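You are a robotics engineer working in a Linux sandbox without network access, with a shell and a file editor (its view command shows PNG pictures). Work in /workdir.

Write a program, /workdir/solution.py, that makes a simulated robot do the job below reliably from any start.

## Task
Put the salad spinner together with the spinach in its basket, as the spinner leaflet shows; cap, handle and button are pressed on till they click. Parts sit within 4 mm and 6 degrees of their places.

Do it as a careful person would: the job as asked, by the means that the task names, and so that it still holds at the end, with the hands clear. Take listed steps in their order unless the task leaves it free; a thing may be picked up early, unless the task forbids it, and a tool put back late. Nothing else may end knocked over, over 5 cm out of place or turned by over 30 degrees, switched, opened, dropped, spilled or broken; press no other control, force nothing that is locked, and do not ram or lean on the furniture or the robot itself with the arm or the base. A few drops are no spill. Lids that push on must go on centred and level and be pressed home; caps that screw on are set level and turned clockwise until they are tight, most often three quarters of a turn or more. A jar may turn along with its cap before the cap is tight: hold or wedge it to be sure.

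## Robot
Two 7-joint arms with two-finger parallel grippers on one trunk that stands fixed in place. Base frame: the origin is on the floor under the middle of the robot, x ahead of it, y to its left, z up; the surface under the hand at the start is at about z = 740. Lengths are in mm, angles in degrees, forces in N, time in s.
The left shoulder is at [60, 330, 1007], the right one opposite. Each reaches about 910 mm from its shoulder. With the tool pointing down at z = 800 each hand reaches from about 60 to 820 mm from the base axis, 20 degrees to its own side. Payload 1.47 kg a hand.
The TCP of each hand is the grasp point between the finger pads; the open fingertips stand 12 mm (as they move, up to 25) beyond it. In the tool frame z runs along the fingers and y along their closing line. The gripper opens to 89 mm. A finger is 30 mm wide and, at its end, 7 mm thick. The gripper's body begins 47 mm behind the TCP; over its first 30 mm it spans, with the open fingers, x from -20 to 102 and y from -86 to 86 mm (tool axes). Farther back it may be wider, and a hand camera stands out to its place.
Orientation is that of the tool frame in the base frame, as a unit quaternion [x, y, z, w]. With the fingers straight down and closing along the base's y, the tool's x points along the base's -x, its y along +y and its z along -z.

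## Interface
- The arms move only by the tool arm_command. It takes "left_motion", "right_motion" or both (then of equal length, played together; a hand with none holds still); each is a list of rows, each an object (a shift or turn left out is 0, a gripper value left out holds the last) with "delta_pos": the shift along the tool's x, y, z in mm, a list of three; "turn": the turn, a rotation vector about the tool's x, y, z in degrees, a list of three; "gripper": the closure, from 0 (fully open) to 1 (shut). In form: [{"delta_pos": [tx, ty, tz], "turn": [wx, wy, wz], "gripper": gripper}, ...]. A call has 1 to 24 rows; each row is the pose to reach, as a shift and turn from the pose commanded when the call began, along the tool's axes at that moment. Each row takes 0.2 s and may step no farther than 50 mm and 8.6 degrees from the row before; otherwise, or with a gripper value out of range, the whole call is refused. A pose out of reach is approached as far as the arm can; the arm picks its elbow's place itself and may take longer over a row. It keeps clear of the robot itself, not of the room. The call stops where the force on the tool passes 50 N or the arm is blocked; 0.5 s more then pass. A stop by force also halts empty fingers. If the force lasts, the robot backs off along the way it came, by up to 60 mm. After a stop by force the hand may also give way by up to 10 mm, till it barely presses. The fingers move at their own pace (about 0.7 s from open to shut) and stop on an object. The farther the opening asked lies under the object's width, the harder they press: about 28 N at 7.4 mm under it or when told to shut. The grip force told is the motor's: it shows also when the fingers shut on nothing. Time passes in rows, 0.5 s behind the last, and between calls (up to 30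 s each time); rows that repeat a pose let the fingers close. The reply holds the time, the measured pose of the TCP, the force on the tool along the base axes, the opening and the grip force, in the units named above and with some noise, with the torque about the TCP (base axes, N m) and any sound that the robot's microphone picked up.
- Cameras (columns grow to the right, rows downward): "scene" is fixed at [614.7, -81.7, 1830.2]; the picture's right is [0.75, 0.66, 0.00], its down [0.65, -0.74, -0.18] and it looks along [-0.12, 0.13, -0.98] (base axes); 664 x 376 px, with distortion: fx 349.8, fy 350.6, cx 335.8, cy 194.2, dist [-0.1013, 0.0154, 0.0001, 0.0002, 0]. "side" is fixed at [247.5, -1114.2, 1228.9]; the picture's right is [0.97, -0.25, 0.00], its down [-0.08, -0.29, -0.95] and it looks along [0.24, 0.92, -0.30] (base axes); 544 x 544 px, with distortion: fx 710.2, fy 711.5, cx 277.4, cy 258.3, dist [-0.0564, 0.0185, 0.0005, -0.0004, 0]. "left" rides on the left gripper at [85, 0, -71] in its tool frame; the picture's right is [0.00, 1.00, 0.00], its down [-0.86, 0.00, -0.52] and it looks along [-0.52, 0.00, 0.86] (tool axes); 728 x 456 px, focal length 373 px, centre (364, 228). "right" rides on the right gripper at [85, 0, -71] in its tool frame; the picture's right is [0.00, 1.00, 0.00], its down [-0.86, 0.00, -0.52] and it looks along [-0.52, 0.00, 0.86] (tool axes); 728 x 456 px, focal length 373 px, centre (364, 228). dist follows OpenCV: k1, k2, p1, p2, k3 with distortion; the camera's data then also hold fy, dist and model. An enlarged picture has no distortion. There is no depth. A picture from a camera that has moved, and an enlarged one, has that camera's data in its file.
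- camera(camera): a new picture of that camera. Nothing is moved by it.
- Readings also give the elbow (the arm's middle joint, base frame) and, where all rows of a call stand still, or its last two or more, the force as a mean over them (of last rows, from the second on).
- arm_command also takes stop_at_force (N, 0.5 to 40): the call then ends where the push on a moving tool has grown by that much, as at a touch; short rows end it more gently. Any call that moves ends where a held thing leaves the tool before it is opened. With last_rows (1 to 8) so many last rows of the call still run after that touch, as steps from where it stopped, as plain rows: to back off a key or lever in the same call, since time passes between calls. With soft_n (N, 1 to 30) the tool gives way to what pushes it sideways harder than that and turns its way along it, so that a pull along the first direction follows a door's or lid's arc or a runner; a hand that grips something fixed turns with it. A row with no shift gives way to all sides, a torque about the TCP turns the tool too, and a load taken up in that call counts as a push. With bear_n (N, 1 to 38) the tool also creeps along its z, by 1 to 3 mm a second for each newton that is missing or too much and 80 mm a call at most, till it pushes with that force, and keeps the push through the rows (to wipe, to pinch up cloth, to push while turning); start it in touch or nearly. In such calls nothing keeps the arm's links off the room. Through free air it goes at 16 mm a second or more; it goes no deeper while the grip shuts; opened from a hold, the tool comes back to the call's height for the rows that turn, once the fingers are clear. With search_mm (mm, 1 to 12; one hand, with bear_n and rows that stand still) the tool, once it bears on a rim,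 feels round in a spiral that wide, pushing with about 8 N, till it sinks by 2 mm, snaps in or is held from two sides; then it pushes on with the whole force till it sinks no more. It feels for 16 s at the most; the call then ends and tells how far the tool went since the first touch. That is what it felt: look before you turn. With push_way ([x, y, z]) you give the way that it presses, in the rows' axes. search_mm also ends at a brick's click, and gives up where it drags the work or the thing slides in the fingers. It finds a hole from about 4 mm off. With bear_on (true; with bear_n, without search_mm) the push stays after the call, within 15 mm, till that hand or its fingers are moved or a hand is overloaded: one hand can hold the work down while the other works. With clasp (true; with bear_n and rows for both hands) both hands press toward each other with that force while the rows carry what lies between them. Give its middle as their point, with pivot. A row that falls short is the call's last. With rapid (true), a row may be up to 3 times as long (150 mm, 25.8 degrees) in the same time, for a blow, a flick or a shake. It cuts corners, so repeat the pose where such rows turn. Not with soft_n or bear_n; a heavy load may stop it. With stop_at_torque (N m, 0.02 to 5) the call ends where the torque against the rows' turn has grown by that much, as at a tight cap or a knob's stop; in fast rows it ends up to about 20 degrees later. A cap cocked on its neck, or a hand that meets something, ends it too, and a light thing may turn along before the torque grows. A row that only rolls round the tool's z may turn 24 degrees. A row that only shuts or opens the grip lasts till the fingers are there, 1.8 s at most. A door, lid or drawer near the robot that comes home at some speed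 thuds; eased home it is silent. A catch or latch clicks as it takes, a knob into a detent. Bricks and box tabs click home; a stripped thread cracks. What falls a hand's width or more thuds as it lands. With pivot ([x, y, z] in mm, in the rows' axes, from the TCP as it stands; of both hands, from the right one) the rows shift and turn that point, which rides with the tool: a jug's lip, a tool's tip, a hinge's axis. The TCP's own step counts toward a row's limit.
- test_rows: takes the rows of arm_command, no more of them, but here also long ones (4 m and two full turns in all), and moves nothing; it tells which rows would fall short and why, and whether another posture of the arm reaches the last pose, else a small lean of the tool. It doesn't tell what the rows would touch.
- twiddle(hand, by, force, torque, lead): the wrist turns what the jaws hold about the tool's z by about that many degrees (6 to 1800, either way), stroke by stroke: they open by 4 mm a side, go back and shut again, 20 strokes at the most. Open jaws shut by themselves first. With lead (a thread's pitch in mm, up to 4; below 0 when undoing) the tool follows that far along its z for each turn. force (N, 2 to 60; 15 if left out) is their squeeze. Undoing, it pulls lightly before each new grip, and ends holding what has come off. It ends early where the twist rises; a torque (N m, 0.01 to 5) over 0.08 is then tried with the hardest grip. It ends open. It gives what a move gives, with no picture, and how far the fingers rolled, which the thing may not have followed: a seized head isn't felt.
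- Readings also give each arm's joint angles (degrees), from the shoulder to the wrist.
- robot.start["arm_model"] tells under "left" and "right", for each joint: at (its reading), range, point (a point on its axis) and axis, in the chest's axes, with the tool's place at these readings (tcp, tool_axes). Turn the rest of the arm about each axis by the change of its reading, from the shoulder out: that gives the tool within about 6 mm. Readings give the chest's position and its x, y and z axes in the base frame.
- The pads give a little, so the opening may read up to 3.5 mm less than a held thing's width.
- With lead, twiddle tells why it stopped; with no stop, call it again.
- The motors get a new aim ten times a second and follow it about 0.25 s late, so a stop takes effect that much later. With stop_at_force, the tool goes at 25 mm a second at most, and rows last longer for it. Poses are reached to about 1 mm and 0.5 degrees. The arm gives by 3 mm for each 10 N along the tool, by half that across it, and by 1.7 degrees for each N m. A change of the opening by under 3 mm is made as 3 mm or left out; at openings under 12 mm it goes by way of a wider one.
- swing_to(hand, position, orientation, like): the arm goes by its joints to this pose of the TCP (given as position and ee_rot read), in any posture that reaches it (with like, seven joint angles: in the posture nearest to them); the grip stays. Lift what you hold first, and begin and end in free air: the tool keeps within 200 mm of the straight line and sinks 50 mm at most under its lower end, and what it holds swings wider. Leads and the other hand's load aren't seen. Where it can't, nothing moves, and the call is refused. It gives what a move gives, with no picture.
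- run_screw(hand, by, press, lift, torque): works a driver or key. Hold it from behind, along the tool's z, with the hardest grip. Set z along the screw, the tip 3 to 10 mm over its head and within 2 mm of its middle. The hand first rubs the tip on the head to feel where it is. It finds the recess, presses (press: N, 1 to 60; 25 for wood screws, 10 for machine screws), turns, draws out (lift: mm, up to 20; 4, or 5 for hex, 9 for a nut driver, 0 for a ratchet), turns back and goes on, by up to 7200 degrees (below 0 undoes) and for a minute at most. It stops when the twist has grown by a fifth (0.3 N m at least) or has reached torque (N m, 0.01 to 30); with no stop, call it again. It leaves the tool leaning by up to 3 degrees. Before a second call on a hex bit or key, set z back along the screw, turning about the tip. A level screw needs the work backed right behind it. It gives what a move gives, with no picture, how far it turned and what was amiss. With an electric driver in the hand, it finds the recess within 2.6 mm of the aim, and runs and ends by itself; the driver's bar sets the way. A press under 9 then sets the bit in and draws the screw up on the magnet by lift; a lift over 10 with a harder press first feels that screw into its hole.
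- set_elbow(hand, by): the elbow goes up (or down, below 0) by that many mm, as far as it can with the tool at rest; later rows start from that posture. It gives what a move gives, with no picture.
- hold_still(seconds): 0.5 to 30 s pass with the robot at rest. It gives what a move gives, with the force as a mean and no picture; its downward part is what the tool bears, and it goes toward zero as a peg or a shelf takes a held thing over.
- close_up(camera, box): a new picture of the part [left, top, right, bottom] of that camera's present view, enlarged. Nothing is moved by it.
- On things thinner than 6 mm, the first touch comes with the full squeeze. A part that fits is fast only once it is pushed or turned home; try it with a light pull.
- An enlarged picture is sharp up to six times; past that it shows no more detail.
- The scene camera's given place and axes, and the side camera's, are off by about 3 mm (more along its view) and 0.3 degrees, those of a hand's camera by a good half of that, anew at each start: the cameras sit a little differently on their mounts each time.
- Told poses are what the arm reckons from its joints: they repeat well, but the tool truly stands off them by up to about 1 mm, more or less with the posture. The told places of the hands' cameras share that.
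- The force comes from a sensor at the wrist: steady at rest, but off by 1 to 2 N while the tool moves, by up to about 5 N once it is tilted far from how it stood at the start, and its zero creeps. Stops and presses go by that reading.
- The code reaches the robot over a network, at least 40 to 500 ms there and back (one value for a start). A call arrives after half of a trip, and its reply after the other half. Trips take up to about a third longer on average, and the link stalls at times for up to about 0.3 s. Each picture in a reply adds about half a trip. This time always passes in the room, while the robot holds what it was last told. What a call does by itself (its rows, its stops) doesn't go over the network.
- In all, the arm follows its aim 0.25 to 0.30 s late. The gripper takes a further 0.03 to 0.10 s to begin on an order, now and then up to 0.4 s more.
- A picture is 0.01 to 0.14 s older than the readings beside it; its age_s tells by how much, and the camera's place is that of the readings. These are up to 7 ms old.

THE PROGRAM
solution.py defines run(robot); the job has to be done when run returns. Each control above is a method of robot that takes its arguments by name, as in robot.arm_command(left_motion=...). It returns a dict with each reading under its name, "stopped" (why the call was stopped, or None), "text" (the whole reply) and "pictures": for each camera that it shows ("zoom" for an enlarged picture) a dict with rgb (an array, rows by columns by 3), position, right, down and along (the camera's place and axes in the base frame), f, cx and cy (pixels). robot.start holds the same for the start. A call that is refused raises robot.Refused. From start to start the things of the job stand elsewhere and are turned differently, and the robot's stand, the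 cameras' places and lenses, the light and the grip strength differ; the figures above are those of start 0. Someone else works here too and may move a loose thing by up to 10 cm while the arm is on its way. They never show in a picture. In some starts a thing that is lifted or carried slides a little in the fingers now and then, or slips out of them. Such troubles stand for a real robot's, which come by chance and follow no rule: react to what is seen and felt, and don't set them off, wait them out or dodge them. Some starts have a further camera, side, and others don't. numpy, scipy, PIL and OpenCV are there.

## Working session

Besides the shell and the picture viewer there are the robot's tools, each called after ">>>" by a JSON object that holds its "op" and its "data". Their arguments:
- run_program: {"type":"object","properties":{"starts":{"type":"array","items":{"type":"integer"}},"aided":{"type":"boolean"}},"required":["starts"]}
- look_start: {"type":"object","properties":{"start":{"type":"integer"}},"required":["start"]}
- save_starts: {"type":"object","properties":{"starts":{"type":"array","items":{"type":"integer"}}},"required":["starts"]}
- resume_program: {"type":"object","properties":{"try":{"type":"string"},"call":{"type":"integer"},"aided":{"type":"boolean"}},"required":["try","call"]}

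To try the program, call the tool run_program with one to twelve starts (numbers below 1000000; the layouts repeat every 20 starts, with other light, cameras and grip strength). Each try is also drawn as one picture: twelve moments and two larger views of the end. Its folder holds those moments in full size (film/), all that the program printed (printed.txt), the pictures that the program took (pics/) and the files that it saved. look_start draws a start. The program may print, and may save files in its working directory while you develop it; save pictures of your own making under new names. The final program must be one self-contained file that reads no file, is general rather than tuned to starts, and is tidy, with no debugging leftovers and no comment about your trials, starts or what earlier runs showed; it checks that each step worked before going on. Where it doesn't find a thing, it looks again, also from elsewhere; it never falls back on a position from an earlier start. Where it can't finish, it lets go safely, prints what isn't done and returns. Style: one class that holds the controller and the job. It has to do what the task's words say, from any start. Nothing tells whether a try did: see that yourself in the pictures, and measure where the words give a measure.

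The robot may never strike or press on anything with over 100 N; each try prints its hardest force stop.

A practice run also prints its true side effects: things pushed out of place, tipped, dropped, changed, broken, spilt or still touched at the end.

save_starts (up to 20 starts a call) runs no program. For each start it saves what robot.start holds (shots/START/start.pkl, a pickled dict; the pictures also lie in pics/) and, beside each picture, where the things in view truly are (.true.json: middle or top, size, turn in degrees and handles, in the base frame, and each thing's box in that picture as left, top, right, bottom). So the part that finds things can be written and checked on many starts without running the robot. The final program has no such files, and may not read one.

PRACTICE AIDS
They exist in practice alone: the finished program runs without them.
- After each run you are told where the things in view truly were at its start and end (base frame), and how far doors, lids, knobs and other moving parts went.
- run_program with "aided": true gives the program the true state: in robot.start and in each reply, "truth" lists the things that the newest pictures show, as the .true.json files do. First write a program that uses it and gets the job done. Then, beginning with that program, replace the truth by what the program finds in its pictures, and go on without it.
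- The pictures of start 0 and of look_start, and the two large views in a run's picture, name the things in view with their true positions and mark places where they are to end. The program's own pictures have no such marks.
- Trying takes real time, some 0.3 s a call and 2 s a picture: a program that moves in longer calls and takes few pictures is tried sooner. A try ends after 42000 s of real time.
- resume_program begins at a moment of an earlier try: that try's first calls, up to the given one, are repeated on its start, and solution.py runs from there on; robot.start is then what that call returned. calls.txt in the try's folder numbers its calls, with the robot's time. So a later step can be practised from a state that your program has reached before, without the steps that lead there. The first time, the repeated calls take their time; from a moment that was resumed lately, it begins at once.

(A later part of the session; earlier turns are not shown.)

View /workdir/v.png

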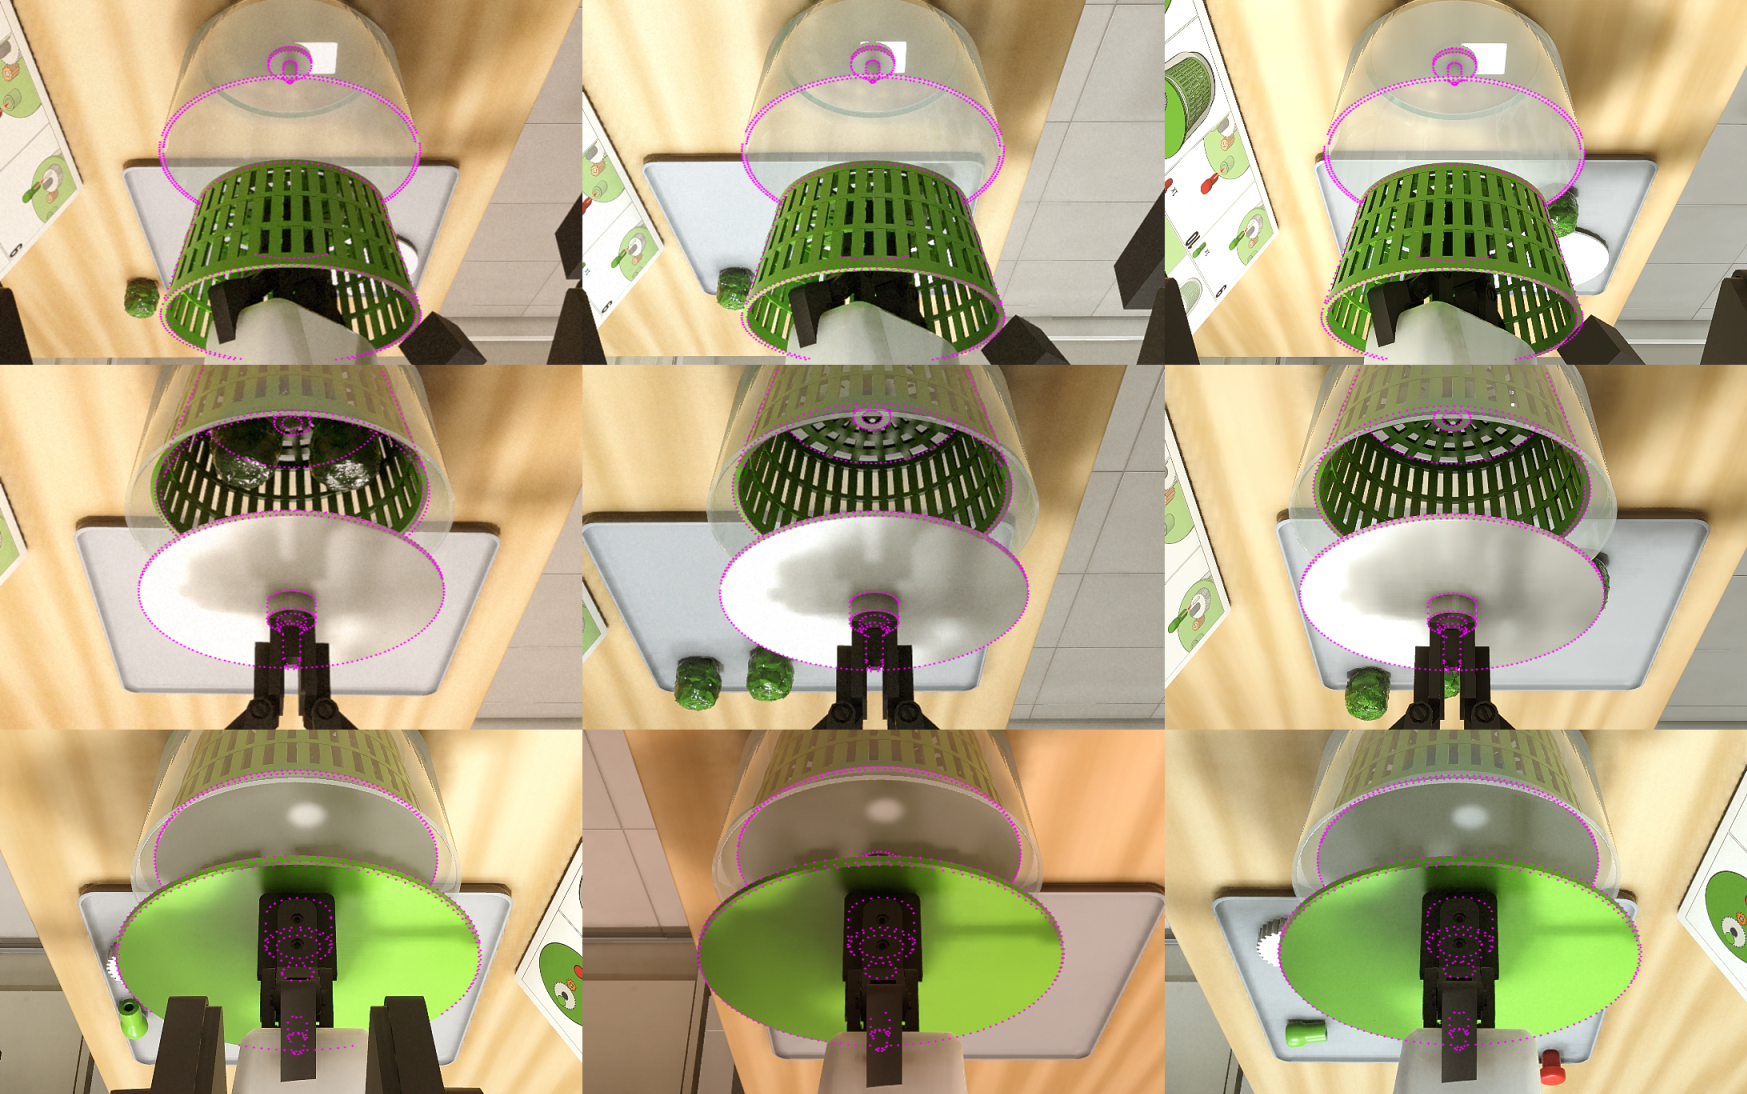

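```bash
cd /workdir && ls -la . src tails && cat build.sh && cat src/a_geometry.py src/b_shapes.py src/c_parts.py
```

```text
.:
total 26060
drwxr-xr-x  9 agent agent    4096 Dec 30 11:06 .
drwxr-xr-x 22 root  root     4096 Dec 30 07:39 ..
drwxr-xr-x  2 agent agent    4096 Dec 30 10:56 __pycache__
-rw-r--r--  1 agent agent    2228 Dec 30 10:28 body.py
-rwxr-xr-x  1 agent agent     137 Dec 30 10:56 build.sh
-rw-r--r--  1 agent agent   25138 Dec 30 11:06 built.py
-rw-r--r--  1 agent agent    3227 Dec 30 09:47 bundle.py
-rw-r--r--  1 agent agent    1113 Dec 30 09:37 dev.py
-rw-r--r--  1 agent agent    2957 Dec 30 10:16 exp_left.py
-rw-r--r--  1 agent agent    7561 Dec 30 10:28 lib2.py
-rw-r--r--  1 agent agent    2721 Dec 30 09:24 lib_explore.py
-rw-r--r--  1 agent agent 3450401 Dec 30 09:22 m_scene0.png
-rw-r--r--  1 agent agent 3642305 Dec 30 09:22 m_scene1.png
-rw-r--r--  1 agent agent 4344930 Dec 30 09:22 m_side0.png
-rw-r--r--  1 agent agent 4267617 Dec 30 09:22 m_side1.png
-rw-r--r--  1 agent agent    2912 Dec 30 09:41 measure.py
-rwxr-xr-x  1 agent agent      74 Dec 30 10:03 mk.sh
-rw-r--r--  1 agent agent    3078 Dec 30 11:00 models.py
-rw-r--r--  1 agent agent     692 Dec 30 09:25 mont.py
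drwxr-xr-x  2 agent agent    4096 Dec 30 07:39 pics
drwxr-xr-x 27 agent agent    4096 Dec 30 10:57 runs
drwxr-xr-x 22 agent agent    4096 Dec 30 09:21 shots
-rw-r--r--  1 agent agent   26049 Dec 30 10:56 solution.py
drwxr-xr-x  2 agent agent    4096 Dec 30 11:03 src
drwxr-xr-x  3 agent agent    4096 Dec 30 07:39 start0
-rw-r--r--  1 agent agent   28277 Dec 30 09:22 t1.out
-rw-r--r--  1 agent agent     559 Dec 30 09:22 t1.py
-rw-r--r--  1 agent agent    2266 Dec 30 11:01 t10.py
-rw-r--r--  1 agent agent    1585 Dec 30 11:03 t11.py
-rw-r--r--  1 agent agent     896 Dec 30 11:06 t12.py
-rw-r--r--  1 agent agent    1240 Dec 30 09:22 t2.py
-rw-r--r--  1 agent agent     605 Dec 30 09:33 t3.py
-rw-r--r--  1 agent agent     484 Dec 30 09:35 t4.py
-rw-r--r--  1 agent agent     858 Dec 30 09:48 t5.py
-rw-r--r--  1 agent agent     972 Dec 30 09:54 t6.py
-rw-r--r--  1 agent agent    1132 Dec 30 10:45 t7.py
-rw-r--r--  1 agent agent    1546 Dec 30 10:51 t8.py
-rw-r--r--  1 agent agent    1100 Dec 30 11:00 t9.py
drwxr-xr-x  2 agent agent    4096 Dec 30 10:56 tails
-rw-r--r--  1 agent agent 2916892 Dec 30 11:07 v.png
-rw-r--r--  1 agent agent 1978245 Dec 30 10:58 v2.png
-rw-r--r--  1 agent agent 3008912 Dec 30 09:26 v3.png
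-rw-r--r--  1 agent agent 2837526 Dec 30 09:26 v4.png

src:
total 44
drwxr-xr-x 2 agent agent 4096 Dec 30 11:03 .
drwxr-xr-x 9 agent agent 4096 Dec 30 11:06 ..
-rw-r--r-- 1 agent agent 1532 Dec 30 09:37 a_geometry.py
-rw-r--r-- 1 agent agent 5535 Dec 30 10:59 b_shapes.py
-rw-r--r-- 1 agent agent 2937 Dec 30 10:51 c_parts.py
-rw-r--r-- 1 agent agent 6162 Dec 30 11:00 d_vision.py
-rw-r--r-- 1 agent agent 5884 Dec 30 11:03 e_search.py
-rw-r--r-- 1 agent agent 3088 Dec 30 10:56 f_arm.py

tails:
total 12
drwxr-xr-x 2 agent agent 4096 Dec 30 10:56 .
drwxr-xr-x 9 agent agent 4096 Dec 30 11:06 ..
-rw-r--r-- 1 agent agent 2999 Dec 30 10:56 collect.py
#!/bin/bash
cd /workdir; cat src/[a-y]_*.py $(for t in "$@"; do echo tails/$t.py; done) > solution.py; python3 -m py_compile solution.py
from types import SimpleNamespace as Record

import cv2
import numpy as np
from scipy import ndimage
from scipy.spatial.transform import Rotation

# ------------------------------------------------------------------ geometry

X, Y, Z = np.eye(3)


def unit(v):
    return v / np.maximum(np.linalg.norm(v, axis=-1, keepdims=True), 1e-12)


def turn(vector):
    """Rotation matrix of a rotation vector in degrees."""
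    return Rotation.from_rotvec(vector, degrees=True).as_matrix()


def turn_of(matrix):
    return Rotation.from_matrix(matrix[:3, :3]).as_rotvec(degrees=True)


def frame(place=(0, 0, 0), axes=np.eye(3)):
    pose = np.eye(4)
    pose[:3, :3], pose[:3, 3] = axes, place
    return pose


def upright(place, yaw=0.0):
    return frame(place, turn(yaw * Z))


def inverse(pose):
    return frame(-pose[:3, :3].T @ pose[:3, 3], pose[:3, :3].T)


def apply(pose, points):
    return np.asarray(points, float) @ pose[:3, :3].T + pose[:3, 3]


def shifted(pose, by):
    return frame(pose[:3, 3] + by, pose[:3, :3])


def bearing(v):
    return np.degrees(np.arctan2(v[1], v[0]))


def heading(angle):
    return np.array([np.cos(np.radians(angle)), np.sin(np.radians(angle)), 0.0])


def wrap(angle, period=360.0):
    return (angle + period / 2) % period - period / 2


def lean(pose):
    """Angle between a thing's own axis and the vertical."""
    return np.degrees(np.arccos(np.clip(pose[2, 2], -1, 1)))


def apart(a, b):
    """Level distance between two poses."""
    return np.linalg.norm(a[:2, 3] - b[:2, 3])


# -------------------------------------------------------------- shape models

GRAIN = 0.25


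def ring(sides, start=0.0):
    return np.array([heading(start + 360 * i / sides)[:2] for i in range(sides)])


def cogs(teeth, root, tip_width, root_width):
    """Outline of a gear of tip radius 1 that has a tooth on its x axis."""
    tooth = np.array([[root, -root_width], [1, -tip_width], [1, tip_width], [root, root_width]])
    return np.vstack([tooth @ turn(360 * i / teeth * Z)[:2, :2].T for i in range(teeth)])


SQUARE = ring(4, 45) * np.sqrt(2)


def loft(profile, outline=ring(48), at=(0, 0), spacing=0.6, solid=True):
    """A body swept from an outline, scaled by a profile of (radius, height) that runs up its outside.

    It holds points along all edges of its mesh with the normals of the two faces that meet there,
    and a raster of its section for tests of what it hides."""
    profile, centre = np.array(profile, float), np.array([*at, 0.0])
    grid = np.dstack([profile[:, :1] * outline[:, 0], profile[:, :1] * outline[:, 1],
                      np.repeat(profile[:, 1:], len(outline), 1)])
    beside = np.roll(grid, -1, 1)
    normals = unit(np.cross(beside[1:] - grid[:-1], grid[1:] - beside[:-1]))
    edges = [(grid[1:-1], beside[1:-1], normals[:-1], normals[1:]),
             (grid[:-1], grid[1:], np.roll(normals, 1, 1), normals)]
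    start, end, one, other = (np.vstack([e[k].reshape(-1, 3) for e in edges]) for k in range(4))
    count = np.ceil(np.linalg.norm(end - start, axis=1) / spacing).astype(int)
    edge = np.repeat(np.arange(len(count)), count)
    share = np.concatenate([(np.arange(n) + 0.5) / max(n, 1) for n in count])[:, None]
    floor = profile[:, 1].min()
    corners = np.round((profile - [0, floor]) / GRAIN).astype(np.int32)
    section = cv2.fillPoly(np.zeros(corners.max(0)[::-1] + 2, np.uint8), [corners], int(solid))
    dense = np.vstack([np.linspace(a, b, 12) for a, b in zip(outline, np.roll(outline, -1, 0))])
    return Record(points=start[edge] + share * (end - start)[edge] + centre, along=unit(end - start)[edge],
                  one=one[edge], other=other[edge], centre=centre, floor=floor,
                  section=cv2.erode(section, np.ones((3, 3), np.uint8)) > 0,
                  angles=np.arctan2(dense[:, 1], dense[:, 0]), radii=np.linalg.norm(dense, axis=1))


def inside(body, points):
    local = points - body.centre
    row = np.round((local[..., 2] - body.floor) / GRAIN).astype(int)
    reach = np.hypot(local[..., 0], local[..., 1])
    near = (row >= 0) & (row < body.section.shape[0]) & (reach < body.section.shape[1] * GRAIN * body.radii.max())
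    scale = np.interp(np.arctan2(local[near][:, 1], local[near][:, 0]), body.angles, body.radii, period=2 * np.pi)
    column = np.minimum(np.round(reach[near] / scale / GRAIN).astype(int), body.section.shape[1] - 1)
    near[near] = body.section[row[near], column]
    return near


def fingertip(opening):
    """How far the fingertips stand beyond the TCP."""
    return np.sqrt(55.0 ** 2 - (opening / 2 - 9) ** 2) - 30.0


def finger_boxes(opening):
    """The finger on the tool's +y side as boxes (low corner, high corner)."""
    half, tip = opening / 2, fingertip(opening)
    return np.array([[[-15.5, half, tip - 40], [15.5, half + 6.5, tip]],
                     [[-9, half + 6, tip - 55], [9, half + 14, tip - 8]],
                     [[-14, half + 1, tip - 75], [14, half + 17, tip - 40]]])


def hidden(view, points, bodies):
    """Which points the given (shape, pose) pairs or the fingers hide from a view."""
    steps = np.concatenate([np.arange(0.8, 20, 0.8), np.arange(20, 130, 1.8)])
    rays = points[:, None] + unit(view.origin - points)[:, None] * steps[:, None]
    covered = np.zeros(len(points), bool)
    for shape, pose in bodies:
        local = apply(inverse(pose), rays)
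        for body in shape:
            covered |= inside(body, local).any(1)
    return covered | behind_fingers(view, points)


def behind_fingers(view, points, margin=1.2):
    covered = np.zeros(points.shape[:-1], bool)
    if view.tool is None:
        return covered
    eye = apply(inverse(view.tool), view.origin)
    way = apply(inverse(view.tool), points) - eye + 1e-6
    for box in finger_boxes(view.opening):
        for side in (1, -1):
            low, high = np.sort(box * [1, side, 1], 0)
            a, b = (low - margin - eye) / way, (high + margin - eye) / way
            enter, leave = np.minimum(a, b).max(-1), np.maximum(a, b).min(-1)
            covered |= (enter < leave) & (enter < 1) & (leave > 0)
    return covered


def contour(view, shape, pose, others=(), most=500):
    """The points of a shape's outlines and creases that a view shows, and their directions."""
    eye = apply(inverse(pose), view.origin)
    points, along = [], []
    for body in shape:
        sight = unit(eye - body.points)
        a, b = (sight * body.one).sum(1), (sight * body.other).sum(1)
        sharp = (body.one * body.other).sum(1) < 0.78
        keep = ((a * b < 0) | (sharp & (a > 0.1) & (b > 0.1))) & (np.abs((sight * body.along).sum(1)) < 0.97)
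        points.append(body.points[keep])
        along.append(body.along[keep])
    points, along = np.vstack(points), np.vstack(along)
    shown = np.flatnonzero(in_picture(view, project(view, apply(pose, points)), 6))
    shown = shown[np.linspace(0, len(shown) - 1, min(len(shown), most)).astype(int)]
    shown = shown[~hidden(view, apply(pose, points[shown]), [(shape, pose), *others])]
    return points[shown], along[shown]
# ---------------------------------------------------------------- the parts

def rounded(radius, top, fillet):
    """Profile of a rounded upper edge and of the top behind it."""
    return [*((radius + fillet * (np.cos(a) - 1), top + fillet * (np.sin(a) - 1))
              for a in np.linspace(0, np.pi / 2, 5)), (0, top)]


def toothed(teeth, tip, root, height):
    return loft([(0, 0), (tip, 0), (tip, height), (0, height)], cogs(teeth, root / tip, 0.9 / tip, 1.9 / tip))


def part(colour, hull, body, key=(), pitch=0, period=0):
    """colour and hull (corners of the outer profile) serve to spot it. body is its main piece, which repeats
    every pitch degrees; key holds the pieces that tell its turn, which repeats every period degrees."""
    return Record(colour=colour, hull=np.array(hull, float), body=body, key=list(key), shape=[*body, *key],
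                  pitch=pitch, period=period)


FINE = ring(96)
SOCKET, AXLE, CRANK = -50.0, 42.0, 21.0

PARTS = {
    'bowl': part('white', [(16, 4), (16, 8)], [
        loft([(0, 4), (16, 4), (16, 8), (5, 8), (5, 18.8), (1.5, 24), (0, 24)]),
        loft([(86, 94.5), (86, 95), (83.5, 95), (83.5, 94.5)], FINE)]),
    'basket': part('green', [(58, 0), (74, 72)], [
        loft([(5.7, 0), (58, 0), (73, 66), (74, 72), (71, 72), (55.5, 3), (10.5, 3), (10.5, 14.3), (5.7, 14.3),
              (5.7, 0)], FINE)]),
    'spinach': part('leaf', [(20, 8), (20, 30), (12, 40)], [loft([(0, 0), (14, 0), (20, 6), *rounded(20, 40, 8)])]),
    'disc': part('white', [(75, 6), (75, 8)], [
        loft([(0, 0), (67.4, 0), (69.3, 4), (69.3, 6), (75, 6), (75, 8), (12, 8), (12, 18), (7, 18), (7, 22),
              (6, 23), (0, 23)], FINE)], [
        loft([(4, 23), (4, 39), (2, 43), (0, 43)], SQUARE)], period=90),
    'lid': part('green', [(89, 6), (89, 10)], [
        loft([(7.8, 6), (79, 0), (81, 4), (81, 6), (89, 6), (89, 9), (88, 10), (7.8, 10), (7.8, 6)], FINE)], [
        loft([(16.5, 10), (14.5, 10), (14.5, 25.2), (13.7, 26), (9.5, 26), (9.5, 10)], at=(SOCKET, 0)),
        loft([(7, 10), (5, 10), (5, 24), (3.5, 24), (3.5, 30.5), (2, 33), (0, 33)], at=(AXLE, 0))], period=360),
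    'gear': part('orange', [(12, 0), (12, 16)], [toothed(12, 13, 10.4, 16)], [
        loft([(6.5, 16), (4.45, 16), (4.45, 0)], SQUARE, solid=False)], pitch=30, period=90),
    'wheel': part('white', [(29.5, 13)], [
        toothed(30, 30.7, 28.1, 13), loft([(7.5, 13), (5.5, 13), (5.5, 0)], solid=False)], [
        loft([(5.5, 13), (3.5, 13), (3.5, 24.4), (2, 27), (0, 27)], at=(CRANK, 0))], pitch=12, period=360),
    'cap': part('black', [(9.5, 0), (9.5, 14)], [loft([(0, 0), (9.5, 0), *rounded(9.5, 15, 2)])]),
    'handle': part('green', [(14, 6), (14, 18)], [
        loft([(0, 0), (9, 0), (9, 18.6), (11.5, 22.8), *rounded(11.5, 36, 4)])]),
    'button': part('red', [(9, 0), (13, 20), (13, 28)], [
        loft([(0, 0), (7, 0), (9, 2.7), (9, 20), (13, 20), *rounded(13, 30, 2.7)])]),
}
```

```bash
cd /workdir && cat src/d_vision.py src/e_search.py src/f_arm.py
```

```text
# -------------------------------------------------------------------- vision

def make_view(picture, tool, opening, shift=np.zeros(3), balance=np.ones(3)):
    """A hand camera's picture with the hand's state. shift corrects the camera's place, in its own axes,
    and balance the colours."""
    u, _, vt = np.linalg.svd(np.array([picture[k] for k in ('right', 'down', 'along')]))
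    return Record(rgb=np.float32(picture['rgb'][..., :3] * balance), axes=u @ vt,
                  origin=picture['position'] + shift @ u @ vt, tool=tool, opening=opening,
                  focal=picture['f'], centre=np.array([picture['cx'], picture['cy']]) - 0.5, cache={})


def project(view, points):
    local = (points - view.origin) @ view.axes.T
    return local[..., :2] / np.maximum(local[..., 2:], 1.0) * view.focal + view.centre


def in_picture(view, pixels, border=1):
    rows, columns = view.rgb.shape[:2]
    return ((pixels >= border) & (pixels <= [columns - 1 - border, rows - 1 - border])).all(-1)


def pixels_per_mm(view, point):
    return view.focal / max((point - view.origin) @ view.axes[2], 1.0)


def sample(image, pixels):
    """Bilinear samples of an image at pixels of any shape."""
    flat = pixels.reshape(-1, 2).astype(np.float32)
    padded = np.resize(flat, (-(-len(flat) // 1024), 1024, 2)) if len(flat) else np.zeros((1, 1024, 2), np.float32)
    values = cv2.remap(image, padded, None, cv2.INTER_LINEAR, borderMode=cv2.BORDER_REPLICATE)
    return values.reshape(-1, *image.shape[2:])[:len(flat)].reshape(*pixels.shape[:-1], *image.shape[2:])


def smooth(view, blur):
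    """The picture, blurred, on a scale that gives edges in the shade their due."""
    return cv2.GaussianBlur(16 * np.sqrt(view.rgb + 8), (0, 0), blur)


def tensor(view, blur):
    """Products of the colour gradients: xx, xy, yy."""
    blur = 1.25 ** round(np.log(max(blur, 1.0)) / np.log(1.25))
    if blur not in view.cache:
        gy, gx = np.gradient(smooth(view, blur) * blur, axis=(0, 1))
        view.cache[blur] = np.dstack([(gx * gx).sum(2), (gx * gy).sum(2), (gy * gy).sum(2)]).astype(np.float32)
    return view.cache[blur]


def edge_normals(view, points, along):
    way = unit(project(view, points + 0.1 * along) - project(view, points))
    return np.stack([-way[..., 1], way[..., 0]], -1)


def edge_score(view, points, along, blur, faint=2.0):
    """How well the picture's edges run along the given ones (about -1 to 1), averaged over the last axis."""
    pixels, n = project(view, points), edge_normals(view, points, along)
    t = sample(tensor(view, blur), pixels)
    total = t[..., 0] + t[..., 2]
    across = t[..., 0] * n[..., 0] ** 2 + 2 * t[..., 1] * n[..., 0] * n[..., 1] + t[..., 2] * n[..., 1] ** 2
    strength = np.sqrt(total) / (np.sqrt(total) + faint)
    score = strength * (2 * (across / (total + 1e-6)) ** 2 - 0.75) / 1.25
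    return np.where(in_picture(view, pixels), score, 0).mean(-1)


def nearest_edges(view, image, pixels, normals, reach):
    """Offset along each normal to the clearest edge within reach, and that edge's strength."""
    offsets = np.arange(-np.ceil(reach) - 2, np.ceil(reach) + 3)
    line = pixels[:, None] + normals[:, None] * offsets[:, None]
    side = 1.5 * normals[:, None, ::-1] * [1, -1]
    colours = (sample(image, line - side) + sample(image, line) + sample(image, line + side)) / 3
    slope = np.linalg.norm(colours[:, 2:] - colours[:, :-2], axis=2) / 2
    before, middle, after = slope[:, :-2], slope[:, 1:-1], slope[:, 2:]
    crest = (middle >= before) & (middle > after) & in_picture(view, line[:, 2:-2])
    merit = crest * np.sqrt(middle) * np.exp(-0.7 * (offsets[2:-2] / reach) ** 2)
    row, best = np.arange(len(pixels)), merit.argmax(1)
    a, b, c = before[row, best], middle[row, best], after[row, best]
    fraction = np.clip(0.5 * (a - c) / np.minimum(a - 2 * b + c, -1e-6), -0.5, 0.5)
    return offsets[2:-2][best] + fraction, b * crest[row, best]


def nudged(pose, change, axes):
    """A pose shifted along and turned about the given axes, at its own origin."""
    return frame(pose[:3, 3] + axes @ change[:3], turn(axes @ change[3:]) @ pose[:3, :3])


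def fit(view, shape, guess, spread, others=(), axes=np.eye(3), reach=2.0):
    """Fit a shape to the edges in a view.

    spread: how far the guess may be off (three shifts, three turns, in the given axes);
    reach: how far from the guess, in mm, edges are sought."""
    spread, image, change = np.maximum(np.array(spread, float), 1e-3), smooth(view, 1.0), np.zeros(6)
    for narrowing in (1, 0.7, 0.45, 0.3, 0.2, 0.12):
        pose = nudged(guess, change, axes)
        points, along = contour(view, shape, pose, others)
        if len(points) < 12:
            break
        world = apply(pose, points)
        pixels, normals = project(view, world), edge_normals(view, world, along @ pose[:3, :3].T)
        span = max(2.5, reach * narrowing * pixels_per_mm(view, world.mean(0)))
        gaps, strength = nearest_edges(view, image, pixels, normals, span)
        probes = [apply(nudged(guess, change + 0.01 * step, axes), points) for step in np.eye(6)]
        slopes = np.stack([((project(view, p) - pixels) * normals).sum(1) / 0.01 for p in probes], 1)
        trust = np.clip((strength - 0.5) / 2.0, 0, 1) * 150 / max(len(points), 150) / span ** 2
        step = np.zeros(6)
        for cut in (1.5, 1.0, 0.7, 0.7):
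            weight = trust * np.clip(1 - ((gaps - slopes @ step) / (cut * span)) ** 2, 0, 1) ** 2
            normal = slopes.T @ (slopes * weight[:, None]) + np.diag(spread ** -2)
            step = np.linalg.solve(normal, slopes.T @ (weight * gaps) - change / spread ** 2)
        change += step
    return nudged(guess, change, axes)


def agreement(view, shape, pose, others=(), shifts=np.zeros((1, 3)), blur=0.2):
    """The edge score of a shape at a pose, for each of some shifts; blur in mm."""
    points, along = contour(view, shape, pose, others, most=160)
    if len(points) < 12:
        return np.zeros(len(shifts))
    world = apply(pose, points)
    return edge_score(view, world + shifts[:, None], along @ pose[:3, :3].T, blur * pixels_per_mm(view, world.mean(0)))


def tint(view, colour):
    """How much of a colour each pixel has; a part of that colour stands out by about 1."""
    if colour not in view.cache:
        r, g, b = cv2.split(cv2.GaussianBlur(view.rgb, (0, 0), 0.8))
        green = np.clip((g - np.maximum(0.9 * r, b)) / (g + 15) / 0.25, 0, 1)
        view.cache[colour] = np.float32({
            'green': lambda: green * np.clip((g - 30) / 50, 0, 1),
            'leaf': lambda: green * np.clip((190 - g) / 70, 0, 1),
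            'red': lambda: np.clip(((r - np.maximum(g, b)) / (r + 15) - 0.3) / 0.2, 0, 1),
            'orange': lambda: np.clip((np.minimum(r - g, 0.8 * (g - b) * r / (g + 15)) / (r + 15) - 0.1) / 0.2, 0, 1.5),
            'black': lambda: np.clip((135 - view.rgb.max(2)) / 50, 0, 1) * (1 - green),
            'white': lambda: np.minimum(np.minimum(r, g), b) / 25,
        }[colour]())
    return view.cache[colour]


def stand_out(view, part, feet):
    """How well the part's outline, standing at each of these places, parts its colour from the rest."""
    ways = ring(20)
    sight = feet + part.hull[-1, 1] * Z - view.origin
    slant = sight[:, :2] @ ways.T / -sight[:, 2:]
    radius, height = np.moveaxis(part.hull[(part.hull[:, 0] + slant[..., None] * part.hull[:, 1]).argmax(2)], 2, 0)
    margin = 2.0 + 0.04 * part.hull[:, 0].max()
    levels, seen = [], True
    for offset in (-margin, margin):
        points = feet[:, None] + np.dstack([(radius + offset)[..., None] * ways, height])
        pixels = project(view, points)
        levels.append(sample(tint(view, part.colour), pixels))
        seen = seen & (sample(clear_of_fingers(view), pixels) > 0.5) & in_picture(view, pixels)
    return (np.clip(levels[0] - levels[1], -1, 1) * seen).sum(1) / np.maximum(seen.sum(1), 15)


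def clear_of_fingers(view):
    if 'clear' not in view.cache:
        mask = np.ones(view.rgb.shape[:2], np.float32)
        for low, high in finger_boxes(view.opening):
            corners = np.stack(np.meshgrid(*zip(low - 1.5, high + 1.5)), -1).reshape(-1, 3)
            for side in (1, -1):
                pixels = project(view, apply(view.tool, corners * [1, side, 1]))
                cv2.fillConvexPoly(mask, cv2.convexHull(pixels.astype(np.int32)), 0)
        view.cache['clear'] = mask
    return view.cache['clear']


def spots(view, part, centre, reach, most=4):
    """The likeliest places of a part within reach of a centre, as (score, place), best first."""
    step = 1.5 + part.hull[:, 0].max() / 30
    feet = lattice(centre, reach, step)
    pixels = project(view, feet + part.hull[-1, 1] * Z)
    feet = feet[in_picture(view, pixels)]
    found = []
    scores = stand_out(view, part, feet) if len(feet) else []
    while len(found) < most and len(feet):
        near = lattice(feet[scores.argmax()], step, step / 4)
        fine = stand_out(view, part, near)
        weight = np.exp((fine - fine.max()) / 0.02)
        found.append((fine.max(), weight @ near / weight.sum()))
        others = np.linalg.norm(feet - found[-1][1], axis=1) > 1.5 * part.hull[:, 0].max()
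        feet, scores = feet[others], scores[others]
    return sorted(found, key=lambda spot: -spot[0])


def lattice(centre, reach, step, axes=np.eye(3)[:2]):
    line = np.arange(-round(reach / step), round(reach / step) + 1) * step
    return centre + np.stack(np.meshgrid(*[line] * len(axes)), -1).reshape(-1, len(axes)) @ axes


def colour_balance(view):
    """Gains that make the palest things in a view, short of glare, neutral."""
    pixels = view.rgb[(view.rgb.max(2) < 250) & (clear_of_fingers(view) > 0)]
    paleness = pixels.min(1)
    pale = np.median(pixels[paleness >= np.percentile(paleness, 88)], 0)
    return np.clip(pale.mean() / pale, 0.75, 1.3)


def camera_shift(view):
    """Where the camera truly sits, from where it sees the fingers: a shift in its own axes."""
    half, tip = view.opening / 2, fingertip(view.opening)
    fingers = [loft([(0, tip - length), (1, tip - length), (1, tip - inset), (0, tip - inset)],
                    SQUARE * [width / 2, thickness / 2], at=(0, side * (half + middle)))
               for width, thickness, middle, length, inset in FINGER_LAYERS for side in (1, -1)]
    bare = Record(**{**vars(view), 'tool': None})
    guess = best_shift(bare, fingers, [view.tool], lattice(np.zeros(3), 5, 1, view.axes))
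    seen = fit(bare, fingers, guess, [2, 2, 3, 0, 0, 0], axes=view.axes.T, reach=1.5)
    return view.axes @ (view.tool - seen)[:3, 3] * (agreement(bare, fingers, seen)[0] > 0.25)


FINGER_LAYERS = [(29, 2, 1, 39, 1.9), (31, 4.5, 4.25, 41, 1.4)]


def best_shift(view, shape, poses, shifts, others=(), blur=0.6):
    """Of some poses, each under some shifts, the one that best agrees with the view."""
    scores = np.array([agreement(view, shape, pose, others, shifts, blur) for pose in poses])
    pose, shift = np.unravel_index(scores.argmax(), scores.shape)
    return shifted(poses[pose], shifts[shift])


def spun(pose, angles):
    return [pose @ upright(np.zeros(3), angle) for angle in angles]


def measure(view, part, guesses, shifts, spread, others=(), axes=np.eye(3), turn_known=True):
    """A part's pose and its edge score. The search starts from each guess under each shift."""
    if not turn_known and part.pitch:
        guesses = [pose for guess in guesses for pose in spun(guess, np.arange(0, part.pitch, part.pitch / 6))]
    shape = part.shape if turn_known else part.body
    pose = best_shift(view, shape, guesses, shifts, others)
    if part.key and not turn_known:
        pose = fit(view, shape, pose, spread, others, axes)
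        turns = spun(pose, np.arange(0, part.period, part.pitch or 3))
        pose = best_shift(view, part.key, turns, np.zeros((1, 3)), [*others, (part.body, pose)], blur=0.4)
    pose = fit(view, part.shape, pose, spread, others, axes)
    return pose, agreement(view, part.shape, pose, others)[0]


# ------------------------------------------------------------ arms and hands

SIDE = {'left': 1, 'right': -1}
OTHER = {'left': 'right', 'right': 'left'}
WIDEST = 88.8
LENS = frame([85, 0, -71], np.array([[0, 1, 0], [-0.8563, 0, -0.5165], [-0.5165, 0, 0.8563]]).T)
LENS_SLANT, FOCAL, PICTURE = 31.1, 373.4, np.array([728, 456])


def pointing(yaw, pitch=0.0):
    """Tool axes: fingers down and camera opposite the yaw, then pitched towards the camera's side."""
    return turn(yaw * Z) @ np.diag([-1.0, 1.0, -1.0]) @ turn(pitch * Y)


def looking(target, distance, yaw, slant):
    """The tool pose whose camera has the target in its middle, slanted so far from the vertical."""
    axes = pointing(yaw, LENS_SLANT - slant)
    return frame(target - axes @ apply(LENS, distance * Z), axes)


def hand_boxes(opening):
    """The half of a hand on the tool's +y side as boxes (low corner, high corner)."""
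    knuckle = 53 + 0.42 * opening
    return np.vstack([finger_boxes(opening), [
        [[-14, 0, -75], [14, knuckle, -34]], [[-23, 0, -150], [23, 53, -46]], [[-45, 0, -290], [45, 45, -130]],
        [[72, 0, -104], [112, 24, -63]], [[0, 0, -150], [80, 12, -90]], [[-56, 0, -122], [0, 24, -80]]]])


def corners(boxes):
    return np.vstack([np.stack(np.meshgrid(*zip(low, high)), -1).reshape(-1, 3) * [1, side, 1]
                      for low, high in boxes for side in (1, -1)])


def posture(shoulder, place, along):
    """With the TCP at a place and the fingers along a direction: how far the arm is stretched,
    and where the tool's x points when the last joint is in the middle of its range."""
    line = place - 247 * along - shoulder
    across = line - (line @ along) * along
    line = line - 76 * unit(across)
    stretch = np.linalg.norm(line)
    bend = np.degrees(np.arccos(np.clip((stretch ** 2 + 351 ** 2 - 298 ** 2) / (702 * stretch), -1, 1))) + 13
    forearm = turn(bend * unit(np.cross(Z, line))) @ line
    return stretch, unit(forearm - (forearm @ along) * along)


def wrist_roll(shoulder, pose):
    middle = posture(shoulder, pose[:3, 3], pose[:3, 2])[1]
    return np.degrees(np.arctan2(-middle @ pose[:3, 1], middle @ pose[:3, 0]))


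def rolled(shoulder, place, along, roll):
    middle = posture(shoulder, place, along)[1]
    return frame(place, np.stack([middle, np.cross(along, middle), along], 1) @ turn(roll * Z))


def between(a, b, share):
    return frame(a[:3, 3] + share * (b - a)[:3, 3], a[:3, :3] @ turn(share * turn_of(inverse(a) @ b)))


def in_steps(poses, shift, angle=7.5):
    """The path through some poses, cut into equal steps no longer than shift and angle."""
    length = np.cumsum([0] + [1e-6 + max(np.linalg.norm((b - a)[:3, 3]) / shift,
                                         np.linalg.norm(turn_of(inverse(a) @ b)) / angle)
                              for a, b in zip(poses, poses[1:])])
    count = int(np.ceil(length[-1]))
    marks = np.interp(np.arange(1, count + 1) / count * length[-1], length, np.arange(len(poses)) * (1 - 1e-9))
    return [between(poses[int(m)], poses[int(m) + 1], m % 1) for m in marks]
```

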